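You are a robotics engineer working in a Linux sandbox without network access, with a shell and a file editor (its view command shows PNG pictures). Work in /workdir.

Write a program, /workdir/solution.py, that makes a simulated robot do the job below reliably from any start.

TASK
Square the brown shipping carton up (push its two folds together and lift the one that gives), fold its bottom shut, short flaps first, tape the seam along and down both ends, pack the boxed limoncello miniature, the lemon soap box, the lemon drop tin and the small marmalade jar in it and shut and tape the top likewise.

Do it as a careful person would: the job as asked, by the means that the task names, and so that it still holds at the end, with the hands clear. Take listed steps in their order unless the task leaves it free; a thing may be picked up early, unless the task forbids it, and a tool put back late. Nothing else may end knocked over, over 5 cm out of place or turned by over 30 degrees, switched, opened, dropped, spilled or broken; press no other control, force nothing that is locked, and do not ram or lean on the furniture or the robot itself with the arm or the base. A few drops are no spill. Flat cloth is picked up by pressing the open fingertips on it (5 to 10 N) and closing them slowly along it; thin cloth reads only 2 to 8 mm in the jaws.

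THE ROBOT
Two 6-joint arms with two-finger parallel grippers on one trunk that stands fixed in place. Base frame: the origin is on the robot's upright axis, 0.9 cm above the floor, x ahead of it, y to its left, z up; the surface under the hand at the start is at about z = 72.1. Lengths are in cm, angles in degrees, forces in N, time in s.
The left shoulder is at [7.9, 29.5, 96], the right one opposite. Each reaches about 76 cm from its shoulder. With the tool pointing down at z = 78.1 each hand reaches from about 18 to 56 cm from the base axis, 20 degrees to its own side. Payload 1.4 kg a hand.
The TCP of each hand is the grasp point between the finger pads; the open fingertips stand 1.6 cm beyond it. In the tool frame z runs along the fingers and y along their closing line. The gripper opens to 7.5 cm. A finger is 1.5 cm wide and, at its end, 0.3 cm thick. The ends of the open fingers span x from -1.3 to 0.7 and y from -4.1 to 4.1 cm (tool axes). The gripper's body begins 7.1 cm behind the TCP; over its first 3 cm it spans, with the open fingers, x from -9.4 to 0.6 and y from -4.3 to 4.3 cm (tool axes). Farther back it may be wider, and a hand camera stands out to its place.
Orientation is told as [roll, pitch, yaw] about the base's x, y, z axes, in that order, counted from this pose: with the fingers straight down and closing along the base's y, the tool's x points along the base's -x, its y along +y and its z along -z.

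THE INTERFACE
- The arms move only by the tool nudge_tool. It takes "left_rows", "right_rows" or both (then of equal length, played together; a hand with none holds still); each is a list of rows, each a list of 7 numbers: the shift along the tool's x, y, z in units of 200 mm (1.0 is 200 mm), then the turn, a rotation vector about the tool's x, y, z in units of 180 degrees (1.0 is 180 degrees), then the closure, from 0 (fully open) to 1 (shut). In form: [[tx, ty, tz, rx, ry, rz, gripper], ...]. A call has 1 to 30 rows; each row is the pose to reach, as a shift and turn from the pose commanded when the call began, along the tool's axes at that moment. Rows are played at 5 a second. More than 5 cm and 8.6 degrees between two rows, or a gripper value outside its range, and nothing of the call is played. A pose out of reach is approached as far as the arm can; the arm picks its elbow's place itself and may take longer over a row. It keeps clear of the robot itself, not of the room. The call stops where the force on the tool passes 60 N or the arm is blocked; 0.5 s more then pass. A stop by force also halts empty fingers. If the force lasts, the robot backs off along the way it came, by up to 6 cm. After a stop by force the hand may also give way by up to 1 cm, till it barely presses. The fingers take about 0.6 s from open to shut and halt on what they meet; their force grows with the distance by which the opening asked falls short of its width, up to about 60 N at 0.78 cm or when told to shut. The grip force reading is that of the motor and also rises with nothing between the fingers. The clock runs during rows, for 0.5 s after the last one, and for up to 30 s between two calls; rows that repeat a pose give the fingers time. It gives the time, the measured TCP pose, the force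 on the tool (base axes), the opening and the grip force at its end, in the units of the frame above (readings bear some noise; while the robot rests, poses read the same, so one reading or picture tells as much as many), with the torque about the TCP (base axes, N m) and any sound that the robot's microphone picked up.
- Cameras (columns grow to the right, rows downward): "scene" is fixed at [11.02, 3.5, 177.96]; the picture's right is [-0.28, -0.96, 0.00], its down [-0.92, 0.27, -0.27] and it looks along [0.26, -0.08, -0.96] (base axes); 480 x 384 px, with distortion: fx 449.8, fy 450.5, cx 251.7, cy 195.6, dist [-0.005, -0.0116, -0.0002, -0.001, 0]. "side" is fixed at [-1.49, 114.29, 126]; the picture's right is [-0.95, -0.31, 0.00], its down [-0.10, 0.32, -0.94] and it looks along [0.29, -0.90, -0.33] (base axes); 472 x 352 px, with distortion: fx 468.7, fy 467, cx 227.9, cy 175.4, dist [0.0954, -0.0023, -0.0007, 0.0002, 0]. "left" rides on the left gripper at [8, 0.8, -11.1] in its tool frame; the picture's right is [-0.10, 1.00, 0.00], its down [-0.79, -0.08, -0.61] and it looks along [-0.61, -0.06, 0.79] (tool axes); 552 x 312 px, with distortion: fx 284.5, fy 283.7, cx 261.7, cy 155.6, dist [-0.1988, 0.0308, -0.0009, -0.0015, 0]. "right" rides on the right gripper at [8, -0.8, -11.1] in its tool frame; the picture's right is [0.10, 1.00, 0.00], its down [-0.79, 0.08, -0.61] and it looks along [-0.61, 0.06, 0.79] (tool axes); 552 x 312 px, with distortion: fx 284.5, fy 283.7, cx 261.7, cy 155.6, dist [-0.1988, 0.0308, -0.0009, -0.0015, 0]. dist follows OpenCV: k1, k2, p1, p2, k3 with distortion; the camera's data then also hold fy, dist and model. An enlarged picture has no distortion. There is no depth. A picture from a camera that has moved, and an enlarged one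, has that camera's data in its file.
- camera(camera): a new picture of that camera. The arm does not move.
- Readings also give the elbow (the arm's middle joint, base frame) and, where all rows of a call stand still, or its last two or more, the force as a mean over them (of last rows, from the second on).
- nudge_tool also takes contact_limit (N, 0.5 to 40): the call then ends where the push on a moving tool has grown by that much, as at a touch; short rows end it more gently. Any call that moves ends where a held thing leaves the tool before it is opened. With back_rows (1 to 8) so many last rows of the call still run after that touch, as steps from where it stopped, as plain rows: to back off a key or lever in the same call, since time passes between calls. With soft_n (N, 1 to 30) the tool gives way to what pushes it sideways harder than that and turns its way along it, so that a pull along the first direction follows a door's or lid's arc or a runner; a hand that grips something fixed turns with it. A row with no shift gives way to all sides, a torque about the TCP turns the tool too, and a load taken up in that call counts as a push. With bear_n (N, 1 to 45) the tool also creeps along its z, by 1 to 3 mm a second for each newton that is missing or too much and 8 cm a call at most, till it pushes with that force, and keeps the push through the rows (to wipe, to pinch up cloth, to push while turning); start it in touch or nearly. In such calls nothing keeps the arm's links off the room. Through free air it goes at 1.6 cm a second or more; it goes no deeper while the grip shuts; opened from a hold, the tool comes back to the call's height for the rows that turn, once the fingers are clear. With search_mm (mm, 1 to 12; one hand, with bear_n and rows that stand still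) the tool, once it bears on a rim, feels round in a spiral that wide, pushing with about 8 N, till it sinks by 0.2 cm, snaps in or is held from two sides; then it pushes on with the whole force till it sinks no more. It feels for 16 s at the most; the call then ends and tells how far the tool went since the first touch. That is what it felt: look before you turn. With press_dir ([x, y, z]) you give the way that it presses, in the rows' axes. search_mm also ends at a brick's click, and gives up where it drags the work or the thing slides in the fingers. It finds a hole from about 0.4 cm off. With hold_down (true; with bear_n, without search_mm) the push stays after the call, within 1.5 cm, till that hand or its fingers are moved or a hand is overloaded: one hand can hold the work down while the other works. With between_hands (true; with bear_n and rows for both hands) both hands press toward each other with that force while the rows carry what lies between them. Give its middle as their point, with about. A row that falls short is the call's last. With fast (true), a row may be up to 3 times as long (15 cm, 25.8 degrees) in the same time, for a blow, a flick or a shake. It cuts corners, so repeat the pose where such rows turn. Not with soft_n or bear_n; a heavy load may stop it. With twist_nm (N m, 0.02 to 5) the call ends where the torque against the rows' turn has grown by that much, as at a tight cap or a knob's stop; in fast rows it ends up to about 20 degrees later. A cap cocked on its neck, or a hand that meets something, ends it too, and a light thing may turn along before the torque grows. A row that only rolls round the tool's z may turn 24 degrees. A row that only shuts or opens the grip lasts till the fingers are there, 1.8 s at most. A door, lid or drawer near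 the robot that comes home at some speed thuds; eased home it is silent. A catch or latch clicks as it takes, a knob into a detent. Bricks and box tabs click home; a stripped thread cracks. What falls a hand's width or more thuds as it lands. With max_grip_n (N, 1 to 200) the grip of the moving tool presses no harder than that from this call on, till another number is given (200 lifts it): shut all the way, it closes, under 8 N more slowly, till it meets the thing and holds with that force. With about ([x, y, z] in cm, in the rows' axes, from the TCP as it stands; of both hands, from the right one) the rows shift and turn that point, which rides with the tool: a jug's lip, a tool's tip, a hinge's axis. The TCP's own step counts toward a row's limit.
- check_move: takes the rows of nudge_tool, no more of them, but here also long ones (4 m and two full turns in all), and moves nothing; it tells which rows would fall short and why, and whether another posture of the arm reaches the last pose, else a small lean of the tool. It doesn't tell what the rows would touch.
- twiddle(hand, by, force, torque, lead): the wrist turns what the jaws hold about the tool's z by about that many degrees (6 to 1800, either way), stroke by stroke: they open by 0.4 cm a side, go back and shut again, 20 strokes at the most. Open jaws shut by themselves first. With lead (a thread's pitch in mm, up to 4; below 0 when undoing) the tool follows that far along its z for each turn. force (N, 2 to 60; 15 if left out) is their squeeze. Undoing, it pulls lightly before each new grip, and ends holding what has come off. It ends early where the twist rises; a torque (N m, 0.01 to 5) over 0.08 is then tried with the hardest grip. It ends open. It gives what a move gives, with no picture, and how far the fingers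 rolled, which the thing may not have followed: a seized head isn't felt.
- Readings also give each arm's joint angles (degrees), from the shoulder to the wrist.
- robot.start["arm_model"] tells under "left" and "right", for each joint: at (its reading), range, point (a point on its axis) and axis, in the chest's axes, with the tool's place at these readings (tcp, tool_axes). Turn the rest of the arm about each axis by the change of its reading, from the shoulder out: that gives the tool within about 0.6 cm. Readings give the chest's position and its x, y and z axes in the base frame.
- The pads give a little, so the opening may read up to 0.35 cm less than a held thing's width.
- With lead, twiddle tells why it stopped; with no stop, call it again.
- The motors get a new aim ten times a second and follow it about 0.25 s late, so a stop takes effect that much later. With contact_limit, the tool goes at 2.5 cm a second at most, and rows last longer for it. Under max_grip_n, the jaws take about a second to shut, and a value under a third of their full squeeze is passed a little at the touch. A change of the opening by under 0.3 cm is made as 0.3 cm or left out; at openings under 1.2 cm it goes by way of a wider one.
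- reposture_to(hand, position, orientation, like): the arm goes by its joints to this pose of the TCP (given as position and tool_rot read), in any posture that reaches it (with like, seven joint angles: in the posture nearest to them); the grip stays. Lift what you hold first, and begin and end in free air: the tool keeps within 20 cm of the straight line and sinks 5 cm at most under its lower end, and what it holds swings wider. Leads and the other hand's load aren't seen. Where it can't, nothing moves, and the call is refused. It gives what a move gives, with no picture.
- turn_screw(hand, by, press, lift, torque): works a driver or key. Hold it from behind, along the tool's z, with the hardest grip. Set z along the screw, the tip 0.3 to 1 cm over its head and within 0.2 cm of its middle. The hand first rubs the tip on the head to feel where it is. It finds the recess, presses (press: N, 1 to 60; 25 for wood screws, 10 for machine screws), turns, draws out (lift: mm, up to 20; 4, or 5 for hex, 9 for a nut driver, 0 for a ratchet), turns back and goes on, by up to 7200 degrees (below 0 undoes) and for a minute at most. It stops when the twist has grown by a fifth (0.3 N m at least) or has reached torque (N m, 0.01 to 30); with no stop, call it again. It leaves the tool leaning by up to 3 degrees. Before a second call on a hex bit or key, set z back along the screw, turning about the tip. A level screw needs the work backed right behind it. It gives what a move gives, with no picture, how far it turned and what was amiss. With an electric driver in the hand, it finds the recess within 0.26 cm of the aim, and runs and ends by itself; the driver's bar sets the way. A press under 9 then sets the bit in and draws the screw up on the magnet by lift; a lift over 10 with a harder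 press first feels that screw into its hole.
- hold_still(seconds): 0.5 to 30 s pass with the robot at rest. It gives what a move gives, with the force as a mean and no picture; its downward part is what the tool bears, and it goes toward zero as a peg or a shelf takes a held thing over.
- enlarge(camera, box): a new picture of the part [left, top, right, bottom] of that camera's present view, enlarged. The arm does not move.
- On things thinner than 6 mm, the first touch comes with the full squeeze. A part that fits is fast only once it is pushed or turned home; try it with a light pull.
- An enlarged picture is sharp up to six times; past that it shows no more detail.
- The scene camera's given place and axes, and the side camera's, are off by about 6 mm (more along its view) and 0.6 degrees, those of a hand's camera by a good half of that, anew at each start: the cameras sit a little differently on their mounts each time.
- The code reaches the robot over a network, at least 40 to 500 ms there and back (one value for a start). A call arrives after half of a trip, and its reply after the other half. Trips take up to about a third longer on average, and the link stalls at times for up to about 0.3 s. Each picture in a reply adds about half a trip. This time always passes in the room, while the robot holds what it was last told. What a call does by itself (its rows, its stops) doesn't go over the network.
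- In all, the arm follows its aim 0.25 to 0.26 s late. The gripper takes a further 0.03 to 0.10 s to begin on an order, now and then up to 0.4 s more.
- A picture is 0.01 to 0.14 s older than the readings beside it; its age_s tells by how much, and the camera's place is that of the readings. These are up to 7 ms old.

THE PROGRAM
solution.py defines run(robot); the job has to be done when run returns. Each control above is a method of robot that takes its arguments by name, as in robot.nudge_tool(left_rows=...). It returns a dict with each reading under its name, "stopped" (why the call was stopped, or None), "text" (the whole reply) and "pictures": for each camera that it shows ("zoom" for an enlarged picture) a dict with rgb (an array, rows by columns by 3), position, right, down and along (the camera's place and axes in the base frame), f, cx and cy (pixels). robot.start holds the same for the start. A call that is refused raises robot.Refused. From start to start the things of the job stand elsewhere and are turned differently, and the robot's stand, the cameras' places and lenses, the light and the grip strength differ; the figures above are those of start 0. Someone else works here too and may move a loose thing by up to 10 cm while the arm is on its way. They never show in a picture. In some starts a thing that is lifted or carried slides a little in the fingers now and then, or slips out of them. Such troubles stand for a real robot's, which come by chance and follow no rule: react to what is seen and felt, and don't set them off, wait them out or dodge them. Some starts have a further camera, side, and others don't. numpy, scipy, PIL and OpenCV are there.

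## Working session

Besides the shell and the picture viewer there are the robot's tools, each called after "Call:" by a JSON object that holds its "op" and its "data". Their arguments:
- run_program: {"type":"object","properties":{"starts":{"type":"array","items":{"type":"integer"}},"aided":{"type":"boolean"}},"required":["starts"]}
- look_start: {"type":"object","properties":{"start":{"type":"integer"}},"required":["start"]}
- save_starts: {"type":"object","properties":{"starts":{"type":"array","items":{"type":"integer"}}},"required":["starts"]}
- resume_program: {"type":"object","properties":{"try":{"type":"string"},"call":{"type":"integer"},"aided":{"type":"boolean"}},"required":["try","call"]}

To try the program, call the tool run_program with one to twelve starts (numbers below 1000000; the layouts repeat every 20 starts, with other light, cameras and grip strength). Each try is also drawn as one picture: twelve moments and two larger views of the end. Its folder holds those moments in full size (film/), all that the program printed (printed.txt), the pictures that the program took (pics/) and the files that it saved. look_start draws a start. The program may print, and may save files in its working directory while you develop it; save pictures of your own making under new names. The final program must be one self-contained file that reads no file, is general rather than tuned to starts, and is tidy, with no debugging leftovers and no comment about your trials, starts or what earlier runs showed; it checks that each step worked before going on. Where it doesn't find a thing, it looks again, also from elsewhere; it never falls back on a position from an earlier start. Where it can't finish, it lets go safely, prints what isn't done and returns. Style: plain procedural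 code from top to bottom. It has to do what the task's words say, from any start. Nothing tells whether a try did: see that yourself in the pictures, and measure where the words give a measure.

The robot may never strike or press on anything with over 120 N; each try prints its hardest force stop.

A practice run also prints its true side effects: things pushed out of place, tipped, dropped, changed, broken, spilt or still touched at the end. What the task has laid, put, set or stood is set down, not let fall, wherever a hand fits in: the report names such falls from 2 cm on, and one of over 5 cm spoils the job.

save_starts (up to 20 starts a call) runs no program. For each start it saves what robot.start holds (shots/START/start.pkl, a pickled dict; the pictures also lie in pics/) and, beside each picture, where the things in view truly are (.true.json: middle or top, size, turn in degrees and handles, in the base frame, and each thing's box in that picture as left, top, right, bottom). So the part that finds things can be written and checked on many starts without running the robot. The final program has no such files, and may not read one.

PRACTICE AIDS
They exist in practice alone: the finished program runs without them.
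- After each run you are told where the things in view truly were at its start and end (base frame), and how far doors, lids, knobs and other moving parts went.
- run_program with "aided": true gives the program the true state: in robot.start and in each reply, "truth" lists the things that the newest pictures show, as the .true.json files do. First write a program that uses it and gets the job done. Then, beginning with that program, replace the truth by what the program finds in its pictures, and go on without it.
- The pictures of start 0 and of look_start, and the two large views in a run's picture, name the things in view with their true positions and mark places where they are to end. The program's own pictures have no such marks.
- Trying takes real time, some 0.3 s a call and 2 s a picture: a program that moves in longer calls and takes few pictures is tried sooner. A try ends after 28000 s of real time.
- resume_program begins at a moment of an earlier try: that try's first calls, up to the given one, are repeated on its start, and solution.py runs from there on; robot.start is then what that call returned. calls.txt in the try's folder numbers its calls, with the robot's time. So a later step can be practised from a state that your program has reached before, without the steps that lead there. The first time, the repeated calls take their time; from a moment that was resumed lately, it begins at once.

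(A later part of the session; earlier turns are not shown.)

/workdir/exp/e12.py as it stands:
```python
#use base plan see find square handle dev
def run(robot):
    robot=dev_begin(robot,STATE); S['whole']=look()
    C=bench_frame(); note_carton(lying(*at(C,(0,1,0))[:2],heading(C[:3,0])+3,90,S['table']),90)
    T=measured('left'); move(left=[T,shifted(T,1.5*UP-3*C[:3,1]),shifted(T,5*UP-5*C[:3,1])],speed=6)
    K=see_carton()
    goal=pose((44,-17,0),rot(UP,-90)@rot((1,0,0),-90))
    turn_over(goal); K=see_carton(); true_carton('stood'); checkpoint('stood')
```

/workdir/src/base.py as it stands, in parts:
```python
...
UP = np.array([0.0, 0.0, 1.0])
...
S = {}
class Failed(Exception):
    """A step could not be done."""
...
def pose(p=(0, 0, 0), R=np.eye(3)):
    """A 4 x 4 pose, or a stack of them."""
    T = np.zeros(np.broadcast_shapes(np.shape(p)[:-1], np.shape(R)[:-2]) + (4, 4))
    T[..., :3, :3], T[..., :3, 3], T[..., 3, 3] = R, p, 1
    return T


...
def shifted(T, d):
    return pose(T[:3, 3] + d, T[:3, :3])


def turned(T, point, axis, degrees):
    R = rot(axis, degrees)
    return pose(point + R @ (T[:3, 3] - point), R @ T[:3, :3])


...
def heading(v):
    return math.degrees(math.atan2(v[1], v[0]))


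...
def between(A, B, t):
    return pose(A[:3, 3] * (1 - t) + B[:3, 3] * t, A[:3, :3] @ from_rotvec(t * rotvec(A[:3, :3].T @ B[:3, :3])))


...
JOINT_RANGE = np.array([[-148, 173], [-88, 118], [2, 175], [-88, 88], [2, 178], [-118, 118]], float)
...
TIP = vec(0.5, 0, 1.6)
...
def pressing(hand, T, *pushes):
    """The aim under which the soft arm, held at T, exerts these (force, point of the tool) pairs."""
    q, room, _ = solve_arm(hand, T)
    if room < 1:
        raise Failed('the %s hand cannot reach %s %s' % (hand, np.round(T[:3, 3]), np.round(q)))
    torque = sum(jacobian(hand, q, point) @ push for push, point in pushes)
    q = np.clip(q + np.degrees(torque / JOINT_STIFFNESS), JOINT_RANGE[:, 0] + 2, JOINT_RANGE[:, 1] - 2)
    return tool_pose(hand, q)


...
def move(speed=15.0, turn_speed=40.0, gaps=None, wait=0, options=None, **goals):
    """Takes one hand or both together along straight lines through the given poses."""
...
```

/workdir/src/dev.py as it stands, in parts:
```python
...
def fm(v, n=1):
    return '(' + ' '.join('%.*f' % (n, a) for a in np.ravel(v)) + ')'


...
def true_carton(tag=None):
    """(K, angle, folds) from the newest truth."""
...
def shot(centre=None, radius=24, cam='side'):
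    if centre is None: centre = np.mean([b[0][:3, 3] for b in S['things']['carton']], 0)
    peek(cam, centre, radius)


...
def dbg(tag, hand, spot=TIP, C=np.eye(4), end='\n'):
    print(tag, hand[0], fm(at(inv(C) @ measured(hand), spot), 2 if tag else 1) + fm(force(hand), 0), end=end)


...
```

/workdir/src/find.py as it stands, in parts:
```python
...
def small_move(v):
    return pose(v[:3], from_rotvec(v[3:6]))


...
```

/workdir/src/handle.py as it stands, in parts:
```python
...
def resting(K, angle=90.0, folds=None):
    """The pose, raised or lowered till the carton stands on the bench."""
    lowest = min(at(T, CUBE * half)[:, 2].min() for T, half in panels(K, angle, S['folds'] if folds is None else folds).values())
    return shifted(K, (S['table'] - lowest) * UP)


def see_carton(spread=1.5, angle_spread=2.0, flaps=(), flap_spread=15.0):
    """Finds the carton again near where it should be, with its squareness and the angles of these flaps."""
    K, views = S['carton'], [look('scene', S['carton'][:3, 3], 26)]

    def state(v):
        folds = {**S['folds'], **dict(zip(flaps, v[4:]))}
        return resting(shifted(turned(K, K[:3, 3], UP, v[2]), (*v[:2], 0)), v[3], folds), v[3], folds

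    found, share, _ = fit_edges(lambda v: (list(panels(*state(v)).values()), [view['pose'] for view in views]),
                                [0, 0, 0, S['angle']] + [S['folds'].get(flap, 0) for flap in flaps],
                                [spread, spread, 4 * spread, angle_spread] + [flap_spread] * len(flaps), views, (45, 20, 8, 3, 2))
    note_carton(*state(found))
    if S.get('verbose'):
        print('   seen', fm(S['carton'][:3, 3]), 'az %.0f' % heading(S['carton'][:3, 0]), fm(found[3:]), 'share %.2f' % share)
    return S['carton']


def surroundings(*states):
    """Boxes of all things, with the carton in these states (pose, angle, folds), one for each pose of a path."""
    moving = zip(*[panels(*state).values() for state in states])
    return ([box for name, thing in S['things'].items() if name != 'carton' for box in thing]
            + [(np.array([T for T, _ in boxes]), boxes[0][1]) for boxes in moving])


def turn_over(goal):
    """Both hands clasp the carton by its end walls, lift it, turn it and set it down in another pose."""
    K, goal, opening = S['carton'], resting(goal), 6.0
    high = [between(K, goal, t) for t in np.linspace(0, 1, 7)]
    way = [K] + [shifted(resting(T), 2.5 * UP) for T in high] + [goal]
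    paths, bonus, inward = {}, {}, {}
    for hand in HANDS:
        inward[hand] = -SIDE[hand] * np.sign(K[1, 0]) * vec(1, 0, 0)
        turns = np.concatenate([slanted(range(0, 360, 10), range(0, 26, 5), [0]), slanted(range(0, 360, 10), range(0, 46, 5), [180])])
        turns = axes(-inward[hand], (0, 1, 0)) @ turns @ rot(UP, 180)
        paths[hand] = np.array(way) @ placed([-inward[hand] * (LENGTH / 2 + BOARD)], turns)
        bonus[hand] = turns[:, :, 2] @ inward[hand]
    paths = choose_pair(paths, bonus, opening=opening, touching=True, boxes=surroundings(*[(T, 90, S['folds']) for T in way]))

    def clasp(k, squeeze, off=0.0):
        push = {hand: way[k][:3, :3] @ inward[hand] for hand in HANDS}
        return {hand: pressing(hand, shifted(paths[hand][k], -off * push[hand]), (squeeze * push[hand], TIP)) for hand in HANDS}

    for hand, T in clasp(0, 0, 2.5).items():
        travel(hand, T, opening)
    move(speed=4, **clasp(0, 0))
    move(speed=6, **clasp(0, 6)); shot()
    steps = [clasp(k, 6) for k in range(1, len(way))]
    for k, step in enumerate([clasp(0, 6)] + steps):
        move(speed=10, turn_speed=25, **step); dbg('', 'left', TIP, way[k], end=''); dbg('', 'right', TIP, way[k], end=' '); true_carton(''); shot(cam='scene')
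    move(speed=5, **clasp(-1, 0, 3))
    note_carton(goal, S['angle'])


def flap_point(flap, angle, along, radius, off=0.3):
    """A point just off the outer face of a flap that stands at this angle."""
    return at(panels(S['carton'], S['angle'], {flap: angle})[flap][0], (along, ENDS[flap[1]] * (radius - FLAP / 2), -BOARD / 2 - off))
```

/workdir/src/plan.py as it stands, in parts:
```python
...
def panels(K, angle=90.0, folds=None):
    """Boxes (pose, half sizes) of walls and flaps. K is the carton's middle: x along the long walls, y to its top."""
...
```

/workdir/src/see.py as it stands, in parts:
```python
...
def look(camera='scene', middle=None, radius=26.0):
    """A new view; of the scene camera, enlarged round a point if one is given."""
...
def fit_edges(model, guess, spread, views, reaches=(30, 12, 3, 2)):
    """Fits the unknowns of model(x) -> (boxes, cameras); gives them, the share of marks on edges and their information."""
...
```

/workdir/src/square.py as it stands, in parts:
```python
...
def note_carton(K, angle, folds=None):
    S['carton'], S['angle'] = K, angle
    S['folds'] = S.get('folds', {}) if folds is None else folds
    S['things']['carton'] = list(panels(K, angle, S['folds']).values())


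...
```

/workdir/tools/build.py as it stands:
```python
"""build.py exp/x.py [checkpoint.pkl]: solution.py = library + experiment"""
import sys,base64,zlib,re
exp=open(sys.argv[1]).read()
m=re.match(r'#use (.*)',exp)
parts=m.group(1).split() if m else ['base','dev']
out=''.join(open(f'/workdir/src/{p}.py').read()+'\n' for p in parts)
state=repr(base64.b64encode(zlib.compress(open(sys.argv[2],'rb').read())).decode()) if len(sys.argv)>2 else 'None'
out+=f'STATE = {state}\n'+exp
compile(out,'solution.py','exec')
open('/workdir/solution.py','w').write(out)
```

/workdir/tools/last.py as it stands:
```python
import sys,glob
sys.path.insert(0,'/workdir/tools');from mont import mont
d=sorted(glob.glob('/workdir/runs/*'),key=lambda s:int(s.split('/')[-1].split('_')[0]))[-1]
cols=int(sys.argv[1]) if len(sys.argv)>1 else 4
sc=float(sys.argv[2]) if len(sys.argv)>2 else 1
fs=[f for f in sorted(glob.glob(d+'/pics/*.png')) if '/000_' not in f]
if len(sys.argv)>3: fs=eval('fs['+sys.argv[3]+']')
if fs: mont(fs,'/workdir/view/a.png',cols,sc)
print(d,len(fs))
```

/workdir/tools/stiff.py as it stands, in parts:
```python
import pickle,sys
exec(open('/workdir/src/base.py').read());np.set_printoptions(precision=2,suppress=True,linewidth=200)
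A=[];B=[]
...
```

Call:
{"op": "resume_program", "data": {"try": "025_start15", "call": 124, "aided": true}}

```text
start 15: the program ran to its end; ended at 365 s after 29 calls; force stops 0; side effects: order carton back is still touched; order carton back top is still touched; picture: runs/028_start15/film.png
truly, at the start (base frame, cm): brown shipping carton middle [49.6, -11.7, 72.2], turned -96.0 degrees; boxed limoncello miniature middle [62.2, 21.3, 74.7], turned 172.0 degrees; brown shipping carton inside top [45.1, -11.2, 79.9], turned -96.0 degrees; lemon soap box middle [63.9, 29.9, 74.3], turned 172.0 degrees; lemon drop tin middle [64.5, 9.8, 74.2], turned 169.0 degrees; small marmalade jar middle [55.7, 11.5, 74.8], turned 169.0 degrees; brown shipping carton front bottom flap middle [40.7, -10.8, 72.2], turned to 0.0 degrees (shut 90.0, open 0.0); brown shipping carton back bottom flap middle [39.2, -25.7, 73.1], turned to 0.0 degrees (shut 90.0, open 0.0); brown shipping carton left bottom flap middle [41.5, -7.3, 72.8], turned to 0.0 degrees (shut 90.0, open 0.0); brown shipping carton back wall middle [48.0, -26.6, 73.1], turned to 178.0 degrees (shut 90.0, open 0.0); brown shipping carton left wall middle [49.9, -8.2, 72.8], turned to 2.0 degrees (shut 90.0, open 0.0); terracotta tile middle [45.8, 64.3, 72.5], turned -88.0 degrees; brown shipping carton front top flap middle [58.4, -12.6, 72.2], turned to 0.0 degrees (shut 90.0, open 0.0); brown shipping carton left top flap middle [58.4, -9.1, 72.8], turned to 0.0 degrees (shut 90.0, open 0.0); brown shipping carton back top flap middle [56.9, -27.5, 73.1], turned to 0.0 degrees (shut 90.0, open 0.0); folded blue t-shirt middle [65.2, 64.1, 77.2], turned -87.0 degrees
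truly, at the end (base frame, cm): brown shipping carton middle [43.2, -7.8, 72.2], turned -76.0 degrees; boxed limoncello miniature middle [62.2, 21.3, 74.7], turned 172.0 degrees; brown shipping carton inside top [38.8, -8.9, 79.9], turned -76.0 degrees; lemon soap box middle [63.9, 29.9, 74.3], turned 172.0 degrees; lemon drop tin middle [64.5, 9.8, 74.2], turned 169.0 degrees; small marmalade jar middle [55.7, 11.5, 74.8], turned 169.0 degrees; brown shipping carton left wall middle [41.4, -0.9, 78.8], turned to 57.3 degrees (shut 90.0, open 0.0); brown shipping carton left top flap middle [49.7, 1.1, 78.8], turned to 0.7 degrees (shut 90.0, open 0.0); brown shipping carton right bottom flap middle [38.6, -24.5, 78.6], turned to 1.3 degrees (shut 90.0, open 0.0); brown shipping carton back wall middle [45.1, -15.6, 85.2], turned to 122.7 degrees (shut 90.0, open 0.0); brown shipping carton right wall middle [46.8, -22.5, 78.6], turned to 57.3 degrees (shut 90.0, open 0.0); brown shipping carton back top flap middle [53.7, -13.5, 85.2], turned to 0.1 degrees (shut 90.0, open 0.0); brown shipping carton left bottom flap middle [33.2, -3.0, 78.8], turned to 0.6 degrees (shut 90.0, open 0.0); brown shipping carton front top flap middle [51.8, -5.6, 72.3], turned to 0.9 degrees (shut 90.0, open 0.0); brown shipping carton back bottom flap middle [36.5, -17.8, 85.1], turned to 0.7 degrees (shut 90.0, open 0.0); brown shipping carton right top flap middle [55.1, -20.5, 78.6], turned to -0.0 degrees (shut 90.0, open 0.0)
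truly, parts that move: brown shipping carton front bottom flap turns from 90 (shut) to 0 (open) degrees: 0 at the start, 0 to 0 on the way, 0 at the end; brown shipping carton back bottom flap turns from 90 (shut) to 0 (open) degrees: 0 at the start, 0 to 0.7 on the way, 0.7 at the end; brown shipping carton left bottom flap turns from 90 (shut) to 0 (open) degrees: 0 at the start, 0 to 0.6 on the way, 0.6 at the end; brown shipping carton back wall turns from 90 (shut) to 0 (open) degrees: 178 at the start, 88.7 to 178 on the way, 122.7 at the end; brown shipping carton left wall turns from 90 (shut) to 0 (open) degrees: 2 at the start, 2 to 91.3 on the way, 57.3 at the end; brown shipping carton front top flap turns from 90 (shut) to 0 (open) degrees: 0 at the start, 0 to 0.9 on the way, 0.9 at the end; brown shipping carton left top flap turns from 90 (shut) to 0 (open) degrees: 0 at the start, 0 to 0.7 on the way, 0.7 at the end; brown shipping carton back top flap turns from 90 (shut) to 0 (open) degrees: 0 at the start, 0 to 0.1 on the way, 0.1 at the end
   seen (52.9 -12.1 79.2) az -95 (89.1) share 0.75
   choose l free 0.9 room 13 z (-0.14 -0.91 -0.40) q (27 47 88 11 29 -29)
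   choose r free 2.5 room 4 z (-0.11 0.77 -0.63) q (-21 57 76 78 48 61)
 l (-11.4 0.2 0.6)(1 6 1) r (11.6 0.1 0.2)(0 -6 1) [133]  carton (53.1 -12.9 79.9) e az -95 z 0.00 fz 0.00 nz 1.00 ang 89.9  rb=2
 l (-11.5 -0.1 -0.7)(2 7 -3) r (11.5 -0.0 -0.3)(1 -6 -5) [135]  carton (52.8 -12.8 81.4) e az -95 z 0.03 fz -0.02 nz 1.00 ang 87.7  rb=2
 l (-11.6 0.2 -0.8)(3 6 -4) r (11.4 0.2 -0.3)(3 -6 -4) [137]  carton (51.3 -13.5 84.5) e az -94 z 0.04 fz -0.28 nz 0.96 ang 87.6  rb=2
 l (-11.7 0.3 -0.8)(-1 6 -1) r (11.2 0.0 -0.2)(2 -6 -2) [139]  carton (47.7 -14.1 79.9) e az -92 z -0.00 fz 0.00 nz 1.00 ang 91.3  rb=1
 l (-10.8 -0.3 -0.7)(0 5 -2) r (11.2 0.2 -0.4)(-1 -4 -1) [141]  carton (46.5 -13.9 81.7) e az -90 z 0.12 fz -0.07 nz 0.99 ang 69.9  rb=1
 l (-9.2 -1.9 -0.0)(-5 2 -1) r (9.8 -0.7 -0.3)(-2 1 1) [143]  carton (44.1 -11.0 79.5) e az -77 z -0.00 fz 0.00 nz 1.00 ang 72.8  rb=1
 l (-9.5 -1.6 -0.1)(-2 2 2) r (9.6 -1.0 -0.1)(-3 3 0) [145]  carton (44.1 -11.0 79.5) e az -77 z -0.00 fz 0.00 nz 1.00 ang 72.8  rb=1
 l (-9.7 -1.3 -0.4)(-2 2 1) r (9.7 -0.8 -0.0)(4 -2 -2) [147]  carton (44.1 -11.0 79.5) e az -77 z -0.00 fz 0.00 nz 1.00 ang 72.8  rb=1
 l (-9.2 -3.1 0.2)(-3 1 4) r (9.9 -1.1 -0.0)(-1 1 2) [149]  carton (44.3 -11.7 79.3) e az -77 z 0.00 fz 0.00 nz 1.00 ang 66.9  rb=1
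   seen (43.0 -17.3 83.9) az -93 (89.0) share 0.03
[152] stood carton (44.1 -11.7 78.7) e az -76 z -0.00 fz 0.00 nz 1.00 ang 57.3  rb=1
CHECKPOINT stood call 153 clock 364.6
```

```bash
cd /workdir && python3 tools/last.py 5 0.8 '-10:'
```

```text
/workdir/runs/028_start15 10
```

View /workdir/view/a.png

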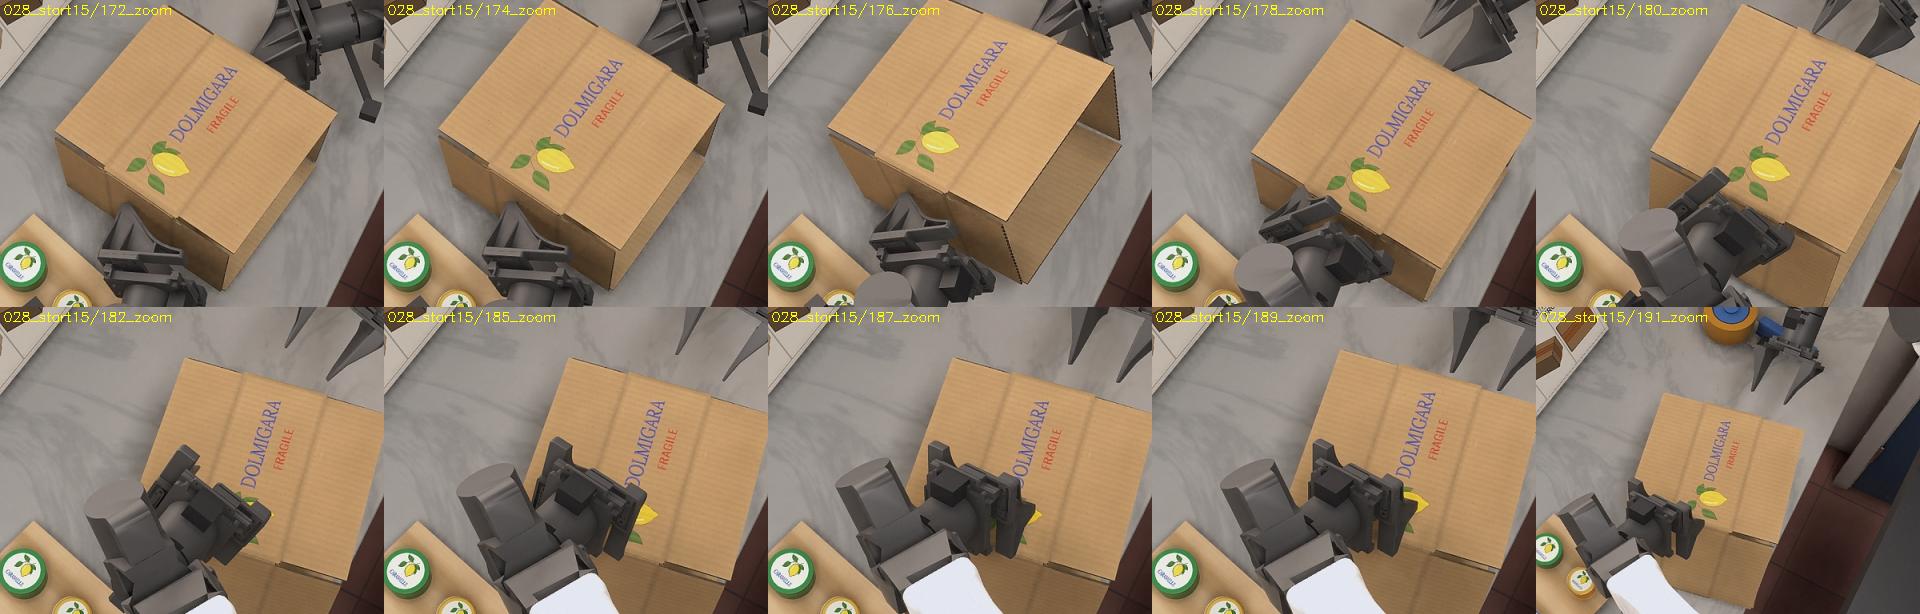

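```bash
cd /workdir && sed -i 's/clasp(0, 6)/clasp(0, 14)/g; s/clasp(k, 6)/clasp(k, 14)/; s/; shot(cam=.scene.)//' src/handle.py && python3 tools/build.py exp/e12.py runs/025_start15/ck_over.pkl
```

```text
(no output)
```

Call:
{"op": "resume_program", "data": {"try": "025_start15", "call": 124, "aided": true}}

```text
start 15: the program crashed; ended at 352 s after 15 calls; force stops 0; side effects: none; picture: runs/029_start15/film.png
truly, at the start (base frame, cm): brown shipping carton middle [49.6, -11.7, 72.2], turned -96.0 degrees; boxed limoncello miniature middle [62.2, 21.3, 74.7], turned 172.0 degrees; brown shipping carton inside top [45.1, -11.2, 79.9], turned -96.0 degrees; lemon soap box middle [63.9, 29.9, 74.3], turned 172.0 degrees; lemon drop tin middle [64.5, 9.8, 74.2], turned 169.0 degrees; small marmalade jar middle [55.7, 11.5, 74.8], turned 169.0 degrees; brown shipping carton front bottom flap middle [40.7, -10.8, 72.2], turned to 0.0 degrees (shut 90.0, open 0.0); brown shipping carton back bottom flap middle [39.2, -25.7, 73.1], turned to 0.0 degrees (shut 90.0, open 0.0); brown shipping carton left bottom flap middle [41.5, -7.3, 72.8], turned to 0.0 degrees (shut 90.0, open 0.0); brown shipping carton back wall middle [48.0, -26.6, 73.1], turned to 178.0 degrees (shut 90.0, open 0.0); brown shipping carton left wall middle [49.9, -8.2, 72.8], turned to 2.0 degrees (shut 90.0, open 0.0); terracotta tile middle [45.8, 64.3, 72.5], turned -88.0 degrees; brown shipping carton front top flap middle [58.4, -12.6, 72.2], turned to 0.0 degrees (shut 90.0, open 0.0); brown shipping carton left top flap middle [58.4, -9.1, 72.8], turned to 0.0 degrees (shut 90.0, open 0.0); brown shipping carton back top flap middle [56.9, -27.5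, 73.1], turned to 0.0 degrees (shut 90.0, open 0.0); folded blue t-shirt middle [65.2, 64.1, 77.2], turned -87.0 degrees
truly, at the end (base frame, cm): brown shipping carton middle [51.0, -22.1, 84.7], turned -29.0 degrees; boxed limoncello miniature middle [62.2, 21.3, 74.7], turned 172.0 degrees; brown shipping carton inside top [54.8, -15.5, 89.1], turned -29.0 degrees; lemon soap box middle [63.9, 29.9, 74.3], turned 172.0 degrees; lemon drop tin middle [64.5, 9.8, 74.2], turned 169.0 degrees; small marmalade jar middle [55.7, 11.5, 74.8], turned 169.0 degrees; brown shipping carton left bottom flap middle [47.2, -11.7, 93.2], turned to 0.7 degrees (shut 90.0, open 0.0); brown shipping carton front bottom flap middle [51.0, -22.1, 93.5], turned to 0.1 degrees (shut 90.0, open 0.0); brown shipping carton left wall middle [47.2, -11.6, 84.7], turned to 69.1 degrees (shut 90.0, open 0.0); brown shipping carton front top flap middle [51.0, -22.1, 75.8], turned to 0.4 degrees (shut 90.0, open 0.0); brown shipping carton left top flap middle [47.2, -11.6, 76.2], turned to -0.0 degrees (shut 90.0, open 0.0); brown shipping carton back bottom flap middle [62.7, -12.3, 93.5], turned to 0.4 degrees (shut 90.0, open 0.0); brown shipping carton back wall middle [62.7, -12.2, 84.7], turned to 110.9 degrees (shut 90.0, open 0.0); brown shipping carton right bottom flap middle [66.5, -22.7, 93.2], turned to 1.0 degrees (shut 90.0, open 0.0); brown shipping carton right wall middle [66.6, -22.7, 84.7], turned to 69.1 degrees (shut 90.0, open 0.0); brown shipping carton back top flap middle [62.7, -12.2, 75.8], turned to 0.3 degrees (shut 90.0, open 0.0)
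truly, parts that move: brown shipping carton front bottom flap turns from 90 (shut) to 0 (open) degrees: 0 at the start, 0 to 0.1 on the way, 0.1 at the end; brown shipping carton back bottom flap turns from 90 (shut) to 0 (open) degrees: 0 at the start, 0 to 0.5 on the way, 0.4 at the end; brown shipping carton left bottom flap turns from 90 (shut) to 0 (open) degrees: 0 at the start, 0 to 0.7 on the way, 0.7 at the end; brown shipping carton back wall turns from 90 (shut) to 0 (open) degrees: 178 at the start, 90.1 to 178 on the way, 110.9 at the end; brown shipping carton left wall turns from 90 (shut) to 0 (open) degrees: 2 at the start, 2 to 89.9 on the way, 69.1 at the end; brown shipping carton front top flap turns from 90 (shut) to 0 (open) degrees: 0 at the start, 0 to 0.4 on the way, 0.4 at the end; brown shipping carton left top flap turns from 90 (shut) to 0 (open) degrees: 0 at the start, 0 to 0 on the way, -0 at the end; brown shipping carton back top flap turns from 90 (shut) to 0 (open) degrees: 0 at the start, 0 to 0.3 on the way, 0.3 at the end
   seen (52.9 -12.1 79.2) az -95 (89.1) share 0.75
   choose l free 0.9 room 13 z (-0.14 -0.91 -0.40) q (27 47 88 11 29 -29)
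   choose r free 2.5 room 4 z (-0.11 0.77 -0.63) q (-21 57 76 78 48 61)
 l (-11.0 -0.1 0.6)(1 14 2) r (11.4 0.1 0.2)(0 -14 0) [133]  carton (53.0 -12.9 79.9) e az -95 z 0.00 fz 0.00 nz 1.00 ang 89.9  rb=2
 l (-11.0 -0.4 -0.7)(1 13 -3) r (11.3 -0.2 -0.4)(-0 -13 -2) [134]  carton (52.7 -12.8 81.3) e az -95 z 0.04 fz -0.02 nz 1.00 ang 87.4  rb=2
 l (-11.2 -0.1 -1.1)(2 13 -3) r (11.2 0.1 -0.3)(1 -13 -1) [135]  carton (51.2 -13.4 84.4) e az -93 z 0.05 fz -0.29 nz 0.96 ang 86.3  rb=2
 l (-6.0 -4.4 -0.1)(0 -0 -2) r (7.6 -2.3 -1.0)(0 -0 -1) [136]  carton (56.3 -16.9 84.7) e az -31 z 0.00 fz -1.00 nz -0.00 ang 65.3  
 l (-6.3 -4.3 -0.2)(1 -1 -2) r (7.4 -2.2 -0.5)(-1 1 0) [137]  carton (56.9 -17.2 84.7) e az -29 z -0.00 fz -1.00 nz 0.00 ang 69.1  
 l (-6.6 -4.3 -0.3)(-3 2 -1) r (7.3 -2.2 -0.3)(-5 4 0) [138]  carton (56.9 -17.2 84.7) e az -29 z -0.00 fz -1.00 nz 0.00 ang 69.1  
 l (-6.9 -3.8 -0.8)(-3 2 -0) r (7.4 -2.0 -0.3)(-4 2 1) [139]  carton (56.9 -17.2 84.7) e az -29 z -0.00 fz -1.00 nz 0.00 ang 69.1  
Traceback (most recent call last):
  File "solution.py", line 1154, in run
    turn_over(goal); K=see_carton(); true_carton('stood'); checkpoint('stood')
    ~~~~~~~~~^^^^^^
  File "solution.py", line 973, in turn_over
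    move(speed=10, turn_speed=25, **step); dbg('', 'left', TIP, way[k], end=''); dbg('', 'right', TIP, way[k], end=' '); true_carton('')
    ~~~~^^^^^^^^^^^^^^^^^^^^^^^^^^^^^^^^^
  File "solution.py", line 295, in move
    return play(paths, gaps, **(options or {}))
  File "solution.py", line 257, in play
    raise Failed('the %s hand cannot reach %s %s room %.1f plate %.1f' % (hand, np.round(T[:3, 3]), np.round(solve_arm(hand, T)[0]), room, (box_distance(middles, PLATE) - radii).min()))
<run_path>.Failed: the right hand cannot reach [ 44. -26.  89.] [-18.  54.  76.  86.  42.  61.] room 0.2 plate 12.8
```

```bash
cd /workdir && python3 - <<'E'
s=open('src/handle.py').read()
s=s.replace("""    high = [between(K, goal, t) for t in np.linspace(0, 1, 7)]
    way = [K] + [shifted(resting(T), 2.5 * UP) for T in high] + [goal]
""","""    way = [shifted(resting(between(K, goal, t)), 0.8 * UP * (0 < t < 1)) for t in np.linspace(0, 1, 10)]
""").replace('14)','10)')
open('src/handle.py','w').write(s)
s=open('src/base.py').read()
s=s.replace("JOINT_RANGE[:, 0] + 2, JOINT_RANGE[:, 1] - 2)","*(JOINT_RANGE + (np.abs(S['offsets'][hand]) + 2)[:, None] * (1, -1)).T)")
open('src/base.py','w').write(s)
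E
python3 tools/build.py exp/e12.py runs/025_start15/ck_over.pkl; python3 tools/dry.py 15
```

```text
dry ok
```

Call:
{"op": "resume_program", "data": {"try": "025_start15", "call": 124, "aided": true}}

```text
start 15: the program ran to its end; ended at 361 s after 21 calls; force stops 0; side effects: order carton back top is still touched; picture: runs/030_start15/film.png
truly, at the start (base frame, cm): brown shipping carton middle [49.6, -11.7, 72.2], turned -96.0 degrees; boxed limoncello miniature middle [62.2, 21.3, 74.7], turned 172.0 degrees; brown shipping carton inside top [45.1, -11.2, 79.9], turned -96.0 degrees; lemon soap box middle [63.9, 29.9, 74.3], turned 172.0 degrees; lemon drop tin middle [64.5, 9.8, 74.2], turned 169.0 degrees; small marmalade jar middle [55.7, 11.5, 74.8], turned 169.0 degrees; brown shipping carton front bottom flap middle [40.7, -10.8, 72.2], turned to 0.0 degrees (shut 90.0, open 0.0); brown shipping carton back bottom flap middle [39.2, -25.7, 73.1], turned to 0.0 degrees (shut 90.0, open 0.0); brown shipping carton left bottom flap middle [41.5, -7.3, 72.8], turned to 0.0 degrees (shut 90.0, open 0.0); brown shipping carton back wall middle [48.0, -26.6, 73.1], turned to 178.0 degrees (shut 90.0, open 0.0); brown shipping carton left wall middle [49.9, -8.2, 72.8], turned to 2.0 degrees (shut 90.0, open 0.0); terracotta tile middle [45.8, 64.3, 72.5], turned -88.0 degrees; brown shipping carton front top flap middle [58.4, -12.6, 72.2], turned to 0.0 degrees (shut 90.0, open 0.0); brown shipping carton left top flap middle [58.4, -9.1, 72.8], turned to 0.0 degrees (shut 90.0, open 0.0); brown shipping carton back top flap middle [56.9, -27.5, 73.1], turned to 0.0 degrees (shut 90.0, open 0.0); folded blue t-shirt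 middle [65.2, 64.1, 77.2], turned -87.0 degrees
truly, at the end (base frame, cm): brown shipping carton middle [37.6, -0.9, 72.2], turned -56.0 degrees; boxed limoncello miniature middle [62.2, 21.3, 74.7], turned 172.0 degrees; brown shipping carton inside top [33.9, -3.4, 79.9], turned -56.0 degrees; lemon soap box middle [63.9, 29.9, 74.3], turned 172.0 degrees; lemon drop tin middle [64.5, 9.8, 74.2], turned 169.0 degrees; small marmalade jar middle [55.7, 11.5, 74.8], turned 169.0 degrees; brown shipping carton back top flap middle [50.7, -4.4, 83.5], turned to 0.3 degrees (shut 90.0, open 0.0); brown shipping carton back wall middle [43.3, -9.4, 83.5], turned to 133.4 degrees (shut 90.0, open 0.0); brown shipping carton right top flap middle [53.7, -9.6, 77.7], turned to -0.0 degrees (shut 90.0, open 0.0); brown shipping carton left top flap middle [41.3, 8.8, 77.9], turned to 0.6 degrees (shut 90.0, open 0.0); brown shipping carton right wall middle [46.7, -14.4, 77.7], turned to 46.6 degrees (shut 90.0, open 0.0); brown shipping carton left wall middle [34.2, 4.1, 78.0], turned to 46.6 degrees (shut 90.0, open 0.0); brown shipping carton back bottom flap middle [36.0, -14.4, 83.4], turned to 0.8 degrees (shut 90.0, open 0.0); brown shipping carton front top flap middle [44.9, 4.1, 72.3], turned to 1.1 degrees (shut 90.0, open 0.0); brown shipping carton right bottom flap middle [39.6, -19.1, 77.7], turned to 1.2 degrees (shut 90.0, open 0.0); brown shipping carton left bottom flap middle [27.2, -0.7, 77.9], turned to 0.6 degrees (shut 90.0, open 0.0)
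truly, parts that move: brown shipping carton front bottom flap turns from 90 (shut) to 0 (open) degrees: 0 at the start, 0 to 0.1 on the way, 0.1 at the end; brown shipping carton back bottom flap turns from 90 (shut) to 0 (open) degrees: 0 at the start, 0 to 0.8 on the way, 0.8 at the end; brown shipping carton left bottom flap turns from 90 (shut) to 0 (open) degrees: 0 at the start, 0 to 0.6 on the way, 0.6 at the end; brown shipping carton back wall turns from 90 (shut) to 0 (open) degrees: 178 at the start, 89.7 to 178 on the way, 133.4 at the end; brown shipping carton left wall turns from 90 (shut) to 0 (open) degrees: 2 at the start, 2 to 90.3 on the way, 46.6 at the end; brown shipping carton front top flap turns from 90 (shut) to 0 (open) degrees: 0 at the start, 0 to 2.2 on the way, 1.1 at the end; brown shipping carton left top flap turns from 90 (shut) to 0 (open) degrees: 0 at the start, 0 to 0.7 on the way, 0.6 at the end; brown shipping carton back top flap turns from 90 (shut) to 0 (open) degrees: 0 at the start, 0 to 0.3 on the way, 0.3 at the end
   seen (52.9 -12.1 79.2) az -95 (89.1) share 0.75
   choose l free 0.9 room 13 z (-0.14 -0.91 -0.40) q (27 47 88 11 29 -29)
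   choose r free 2.5 room 6 z (-0.11 0.77 -0.63) q (-21 57 76 78 48 61)
 l (-11.2 0.0 0.6)(1 10 1) r (11.4 0.1 0.2)(1 -10 0) [133]  carton (53.1 -12.8 79.9) e az -95 z 0.00 fz 0.00 nz 1.00 ang 90.0  rb=2
 l (-11.4 -0.1 -0.3)(-0 12 -1) r (11.3 0.1 -0.3)(0 -9 -3) [134]  carton (51.9 -13.2 82.1) e az -94 z 0.02 fz -0.18 nz 0.98 ang 88.5  rb=2
 l (-11.6 0.0 -0.5)(-0 11 -2) r (11.1 0.1 -0.3)(-1 -9 -1) [135]  carton (50.6 -13.6 83.6) e az -94 z 0.00 fz -0.35 nz 0.94 ang 90.3  rb=2
 l (-11.4 0.1 -0.4)(3 9 -2) r (11.2 0.0 -0.4)(1 -10 -2) [136]  carton (47.9 -13.9 80.2) e az -92 z 0.03 fz -0.00 nz 1.00 ang 83.4  rb=1 ft=1
 l (-9.7 -1.8 0.4)(-5 12 5) r (11.2 0.3 0.0)(0 -10 0) [137]  carton (49.9 -12.4 80.5) e az -81 z 0.11 fz -0.00 nz 0.99 ang 60.8  rb=2 ft=1
 l (-9.6 -1.5 -0.6)(-2 7 -0) r (10.3 -0.4 0.5)(-2 -4 0) [138]  carton (47.7 -11.6 81.4) e az -79 z 0.15 fz -0.10 nz 0.98 ang 49.5  rb=2 ft=2
 l (-9.6 -1.9 -0.9)(-4 7 0) r (10.2 -0.5 0.4)(-4 -2 0) [139]  carton (45.3 -11.6 82.0) e az -76 z 0.09 fz -0.25 nz 0.96 ang 47.2  rb=2 ft=2
 l (-9.4 -2.3 -0.8)(-4 4 -1) r (10.1 -0.4 0.3)(-2 0 -0) [140]  carton (43.1 -11.7 82.4) e az -75 z 0.00 fz -0.40 nz 0.91 ang 48.2  rb=2 ft=2
 l (-8.3 -2.7 -0.6)(-3 0 -2) r (8.6 -1.5 -0.3)(-1 0 1) [141]  carton (40.5 -8.6 79.2) e az -66 z -0.00 fz -0.00 nz 1.00 ang 65.7  rb=1 ft=1
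 l (-8.4 -2.7 -0.6)(-5 2 1) r (8.6 -1.5 -0.3)(-0 1 0) [142]  carton (40.5 -8.7 79.1) e az -66 z -0.00 fz 0.00 nz 1.00 ang 64.0  rb=1 ft=1
   seen (44.3 -16.8 83.9) az -89 (89.0) share 0.00
[144] stood carton (40.5 -5.1 77.8) e az -56 z 0.00 fz 0.00 nz 1.00 ang 46.6  rb=1 ft=1
CHECKPOINT stood call 145 clock 360.5
```

```bash
cd /workdir && python3 - <<'E'
s=open('src/handle.py').read()
a=s.index("    move(speed=6, **clasp(0, 10))"); b=s.index("def flap_point")
s=s[:a]+'''    move(speed=6, **clasp(0, 7))
    for k in range(1, len(way)):
        move(speed=10, turn_speed=25, **clasp(k, 7))
        if not carton_is_at(way[k]):
            break
    move(speed=5, **clasp(k, 0, 3.5))
    see_carton(poses=[resting(pose(way[k][:3, 3], T[:3, :3])) for T in (goal, K)], angle_spread=4)
    return S['carton'][2, :3] @ goal[2, :3] > 0.9


'''+s[b:]
a=s.index("def see_carton"); b=s.index("def surroundings")
s=s[:a]+'''def fit_carton(K, views, spread, angle_spread, flaps, flap_spread):
    """How well the carton fits the views when it stands near this pose, and its state (pose, angle, folds) then."""
    def state(v):
        folds = {**S['folds'], **dict(zip(flaps, v[4:]))}
        return resting(shifted(turned(K, K[:3, 3], UP, v[2]), (*v[:2], 0)), v[3], folds), v[3], folds

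    found, share, _ = fit_edges(lambda v: (list(panels(*state(v)).values()), [view['pose'] for view in views]),
                                [0, 0, 0, S['angle']] + [S['folds'].get(flap, 0) for flap in flaps],
                                [spread, spread, 4 * spread, angle_spread] + [flap_spread] * len(flaps), views, (45, 20, 8, 3, 2))
    return share, state(found)


def see_carton(poses=None, spread=1.5, angle_spread=2.0, flaps=(), flap_spread=15.0):
    """Finds the carton again, first where it should be and then farther off, with its squareness and these flaps' angles."""
    poses, dice, best = poses or [S['carton']], np.random.default_rng(0), (0, None)
    views = [look('scene', poses[0][:3, 3], 26)]
    for wide in np.linspace(0, 1, 25) ** 0.5:
        for K in poses:
            K = shifted(turned(K, K[:3, 3], UP, 35 * wide * dice.normal()), 7 * wide * dice.normal(size=3))
            best = max(best, fit_carton(K, views, spread + 2 * wide, angle_spread + 8 * wide, flaps, flap_spread), key=lambda fit: fit[0])
        if best[0] > 0.6:
            break
    if best[0] < 0.4:
        raise Failed('the carton is not to be seen')
    note_carton(*best[1])
    if S.get('verbose'):
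        print('   seen', fm(S['carton'][:3, 3]), 'az %.0f' % heading(S['carton'][:3, 0]), fm([S['angle']] + [S['folds'][f] for f in flaps]), 'share %.2f wide %.1f' % (best[0], wide))
    return S['carton']


def carton_is_at(K):
    """Whether the scene camera shows the carton in about this pose."""
    view = look('scene', K[:3, 3], 26)
    share = fit_edges(lambda v: (list(panels(K @ small_move(v), v[6], S['folds']).values()), [view['pose']]),
                      [0] * 6 + [90], (0.7, 0.7, 0.7, 2.5, 2.5, 2.5, 3), [view], (16, 6, 3, 2))[1]
    true_carton('share %.2f' % share)
    return share > 0.45


'''+s[b:]
s=s.replace("np.linspace(0, 1, 10)]","np.linspace(0, 1, 8)]")
open('src/handle.py','w').write(s)
s=open('exp/e12.py').read()
s=s.replace("turn_over(goal); K=see_carton();","turn_over(goal) or turn_over(goal);")
open('exp/e12.py','w').write(s)
E
python3 tools/build.py exp/e12.py runs/025_start15/ck_over.pkl; python3 tools/dry.py 15
```

```text
dry ok
```

Call:
{"op": "resume_program", "data": {"try": "025_start15", "call": 124, "aided": true}}

```text
start 15: the program ran to its end; ended at 375 s after 26 calls; force stops 0; side effects: none; picture: runs/031_start15/film.png
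truly, at the start (base frame, cm): brown shipping carton middle [49.6, -11.7, 72.2], turned -96.0 degrees; boxed limoncello miniature middle [62.2, 21.3, 74.7], turned 172.0 degrees; brown shipping carton inside top [45.1, -11.2, 79.9], turned -96.0 degrees; lemon soap box middle [63.9, 29.9, 74.3], turned 172.0 degrees; lemon drop tin middle [64.5, 9.8, 74.2], turned 169.0 degrees; small marmalade jar middle [55.7, 11.5, 74.8], turned 169.0 degrees; brown shipping carton front bottom flap middle [40.7, -10.8, 72.2], turned to 0.0 degrees (shut 90.0, open 0.0); brown shipping carton back bottom flap middle [39.2, -25.7, 73.1], turned to 0.0 degrees (shut 90.0, open 0.0); brown shipping carton left bottom flap middle [41.5, -7.3, 72.8], turned to 0.0 degrees (shut 90.0, open 0.0); brown shipping carton back wall middle [48.0, -26.6, 73.1], turned to 178.0 degrees (shut 90.0, open 0.0); brown shipping carton left wall middle [49.9, -8.2, 72.8], turned to 2.0 degrees (shut 90.0, open 0.0); terracotta tile middle [45.8, 64.3, 72.5], turned -88.0 degrees; brown shipping carton front top flap middle [58.4, -12.6, 72.2], turned to 0.0 degrees (shut 90.0, open 0.0); brown shipping carton left top flap middle [58.4, -9.1, 72.8], turned to 0.0 degrees (shut 90.0, open 0.0); brown shipping carton back top flap middle [56.9, -27.5, 73.1], turned to 0.0 degrees (shut 90.0, open 0.0); folded blue t-shirt middle [65.2, 64.1, 77.2], turned -87.0 degrees
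truly, at the end (base frame, cm): brown shipping carton middle [43.6, -11.0, 72.2], turned -89.0 degrees; boxed limoncello miniature middle [62.2, 21.3, 74.7], turned 172.0 degrees; brown shipping carton inside top [39.1, -11.1, 79.9], turned -89.0 degrees; lemon soap box middle [63.9, 29.9, 74.3], turned 172.0 degrees; lemon drop tin middle [64.5, 9.8, 74.2], turned 169.0 degrees; small marmalade jar middle [55.7, 11.5, 74.8], turned 169.0 degrees; brown shipping carton left wall middle [43.4, -1.9, 79.6], turned to 73.8 degrees (shut 90.0, open 0.0); brown shipping carton right wall middle [43.9, -24.3, 79.5], turned to 73.8 degrees (shut 90.0, open 0.0); brown shipping carton left top flap middle [51.9, -1.8, 79.6], turned to 0.0 degrees (shut 90.0, open 0.0); brown shipping carton right top flap middle [52.3, -24.1, 79.5], turned to -0.0 degrees (shut 90.0, open 0.0); brown shipping carton right bottom flap middle [35.4, -24.4, 79.5], turned to 1.4 degrees (shut 90.0, open 0.0); brown shipping carton left bottom flap middle [34.9, -2.1, 79.6], turned to 0.6 degrees (shut 90.0, open 0.0); brown shipping carton back wall middle [43.7, -15.2, 87.0], turned to 106.2 degrees (shut 90.0, open 0.0); brown shipping carton back top flap middle [52.6, -15.0, 87.0], turned to 0.2 degrees (shut 90.0, open 0.0); brown shipping carton back bottom flap middle [34.8, -15.4, 86.9], turned to 0.9 degrees (shut 90.0, open 0.0); brown shipping carton front top flap middle [52.5, -10.8, 72.3], turned to 1.2 degrees (shut 90.0, open 0.0)
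truly, parts that move: brown shipping carton front bottom flap turns from 90 (shut) to 0 (open) degrees: 0 at the start, 0 to 1.2 on the way, 1.2 at the end; brown shipping carton back bottom flap turns from 90 (shut) to 0 (open) degrees: 0 at the start, 0 to 0.9 on the way, 0.9 at the end; brown shipping carton left bottom flap turns from 90 (shut) to 0 (open) degrees: 0 at the start, 0 to 0.6 on the way, 0.6 at the end; brown shipping carton back wall turns from 90 (shut) to 0 (open) degrees: 178 at the start, 89.8 to 178 on the way, 106.2 at the end; brown shipping carton left wall turns from 90 (shut) to 0 (open) degrees: 2 at the start, 2 to 90.2 on the way, 73.8 at the end; brown shipping carton front top flap turns from 90 (shut) to 0 (open) degrees: 0 at the start, 0 to 1.2 on the way, 1.2 at the end; brown shipping carton left top flap turns from 90 (shut) to 0 (open) degrees: 0 at the start, 0 to 0 on the way, 0 at the end; brown shipping carton back top flap turns from 90 (shut) to 0 (open) degrees: 0 at the start, 0 to 0.2 on the way, 0.2 at the end
   seen (52.9 -12.1 79.2) az -95 (89.1) share 0.75 wide 0.0
   choose l free 0.9 room 13 z (-0.14 -0.91 -0.40) q (27 47 88 11 29 -29)
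   choose r free 2.5 room 6 z (-0.11 0.77 -0.63) q (-21 57 76 78 48 61)
[133] share 0.72 carton (51.7 -13.3 82.7) e az -94 z 0.02 fz -0.24 nz 0.97 ang 88.4  rb=2
[135] share 0.78 carton (50.0 -13.9 84.5) e az -94 z -0.00 fz -0.45 nz 0.89 ang 90.2  rb=2
[137] share 0.04 carton (47.4 -12.6 80.2) e az -87 z 0.09 fz -0.00 nz 1.00 ang 61.0  rb=1
   seen (45.8 -12.6 78.9) az -92 (75.5) share 0.60 wide 1.0
   choose l free 2.0 room 16 z (-0.22 -0.94 -0.26) q (24 54 81 10 19 -12)
   choose r free 2.3 room 5 z (-0.10 0.82 -0.56) q (-22 60 74 81 44 57)
[145] share 0.73 carton (45.6 -13.5 82.4) e az -92 z 0.00 fz -0.24 nz 0.97 ang 89.5  fb=1 rb=1
[147] share 0.08 carton (44.2 -13.2 79.7) e az -88 z 0.01 fz -0.00 nz 1.00 ang 73.8  rb=1 ft=1
   seen (43.7 -12.9 78.9) az -89 (73.7) share 0.74 wide 0.0
[149] stood carton (43.6 -13.1 79.6) e az -89 z -0.00 fz 0.00 nz 1.00 ang 73.8  rb=1 ft=1
CHECKPOINT stood call 150 clock 374.3
```

```bash
cd /workdir && python3 - <<'E'
s=open('src/handle.py').read()
f=s[s.index("def turn_over"):s.index("def flap_point")]
f=f.replace("way = [shifted(resting(between(K, goal, t)), 0.8 * UP * (0 < t < 1)) for t in np.linspace(0, 1, 8)]","way = [shifted(K,z*UP) for z in (0,2,4,6,8,8,8)]+[pose(K[:3,3]+8*UP,between(K,goal,t)[:3,:3]) for t in np.arange(0.06,0.6,0.06)]")
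f=f.replace("""        if not carton_is_at(way[k]):
            break""","""        dbg('', 'left', TIP, way[k], end=''); dbg('', 'right', TIP, way[k], end=' '); T=true_carton('')[0]
        if k==4: shot(way[k][:3,3]); look('left'); look('right')
        if T[2,3]<way[k][2,3]-3: shot(way[k][:3,3]); return True""")
open('exp/e13.py','w').write(open('exp/e12.py').read()+'\n'+f)
E
python3 tools/build.py exp/e13.py runs/025_start15/ck_over.pkl
```

```text
(no output)
```

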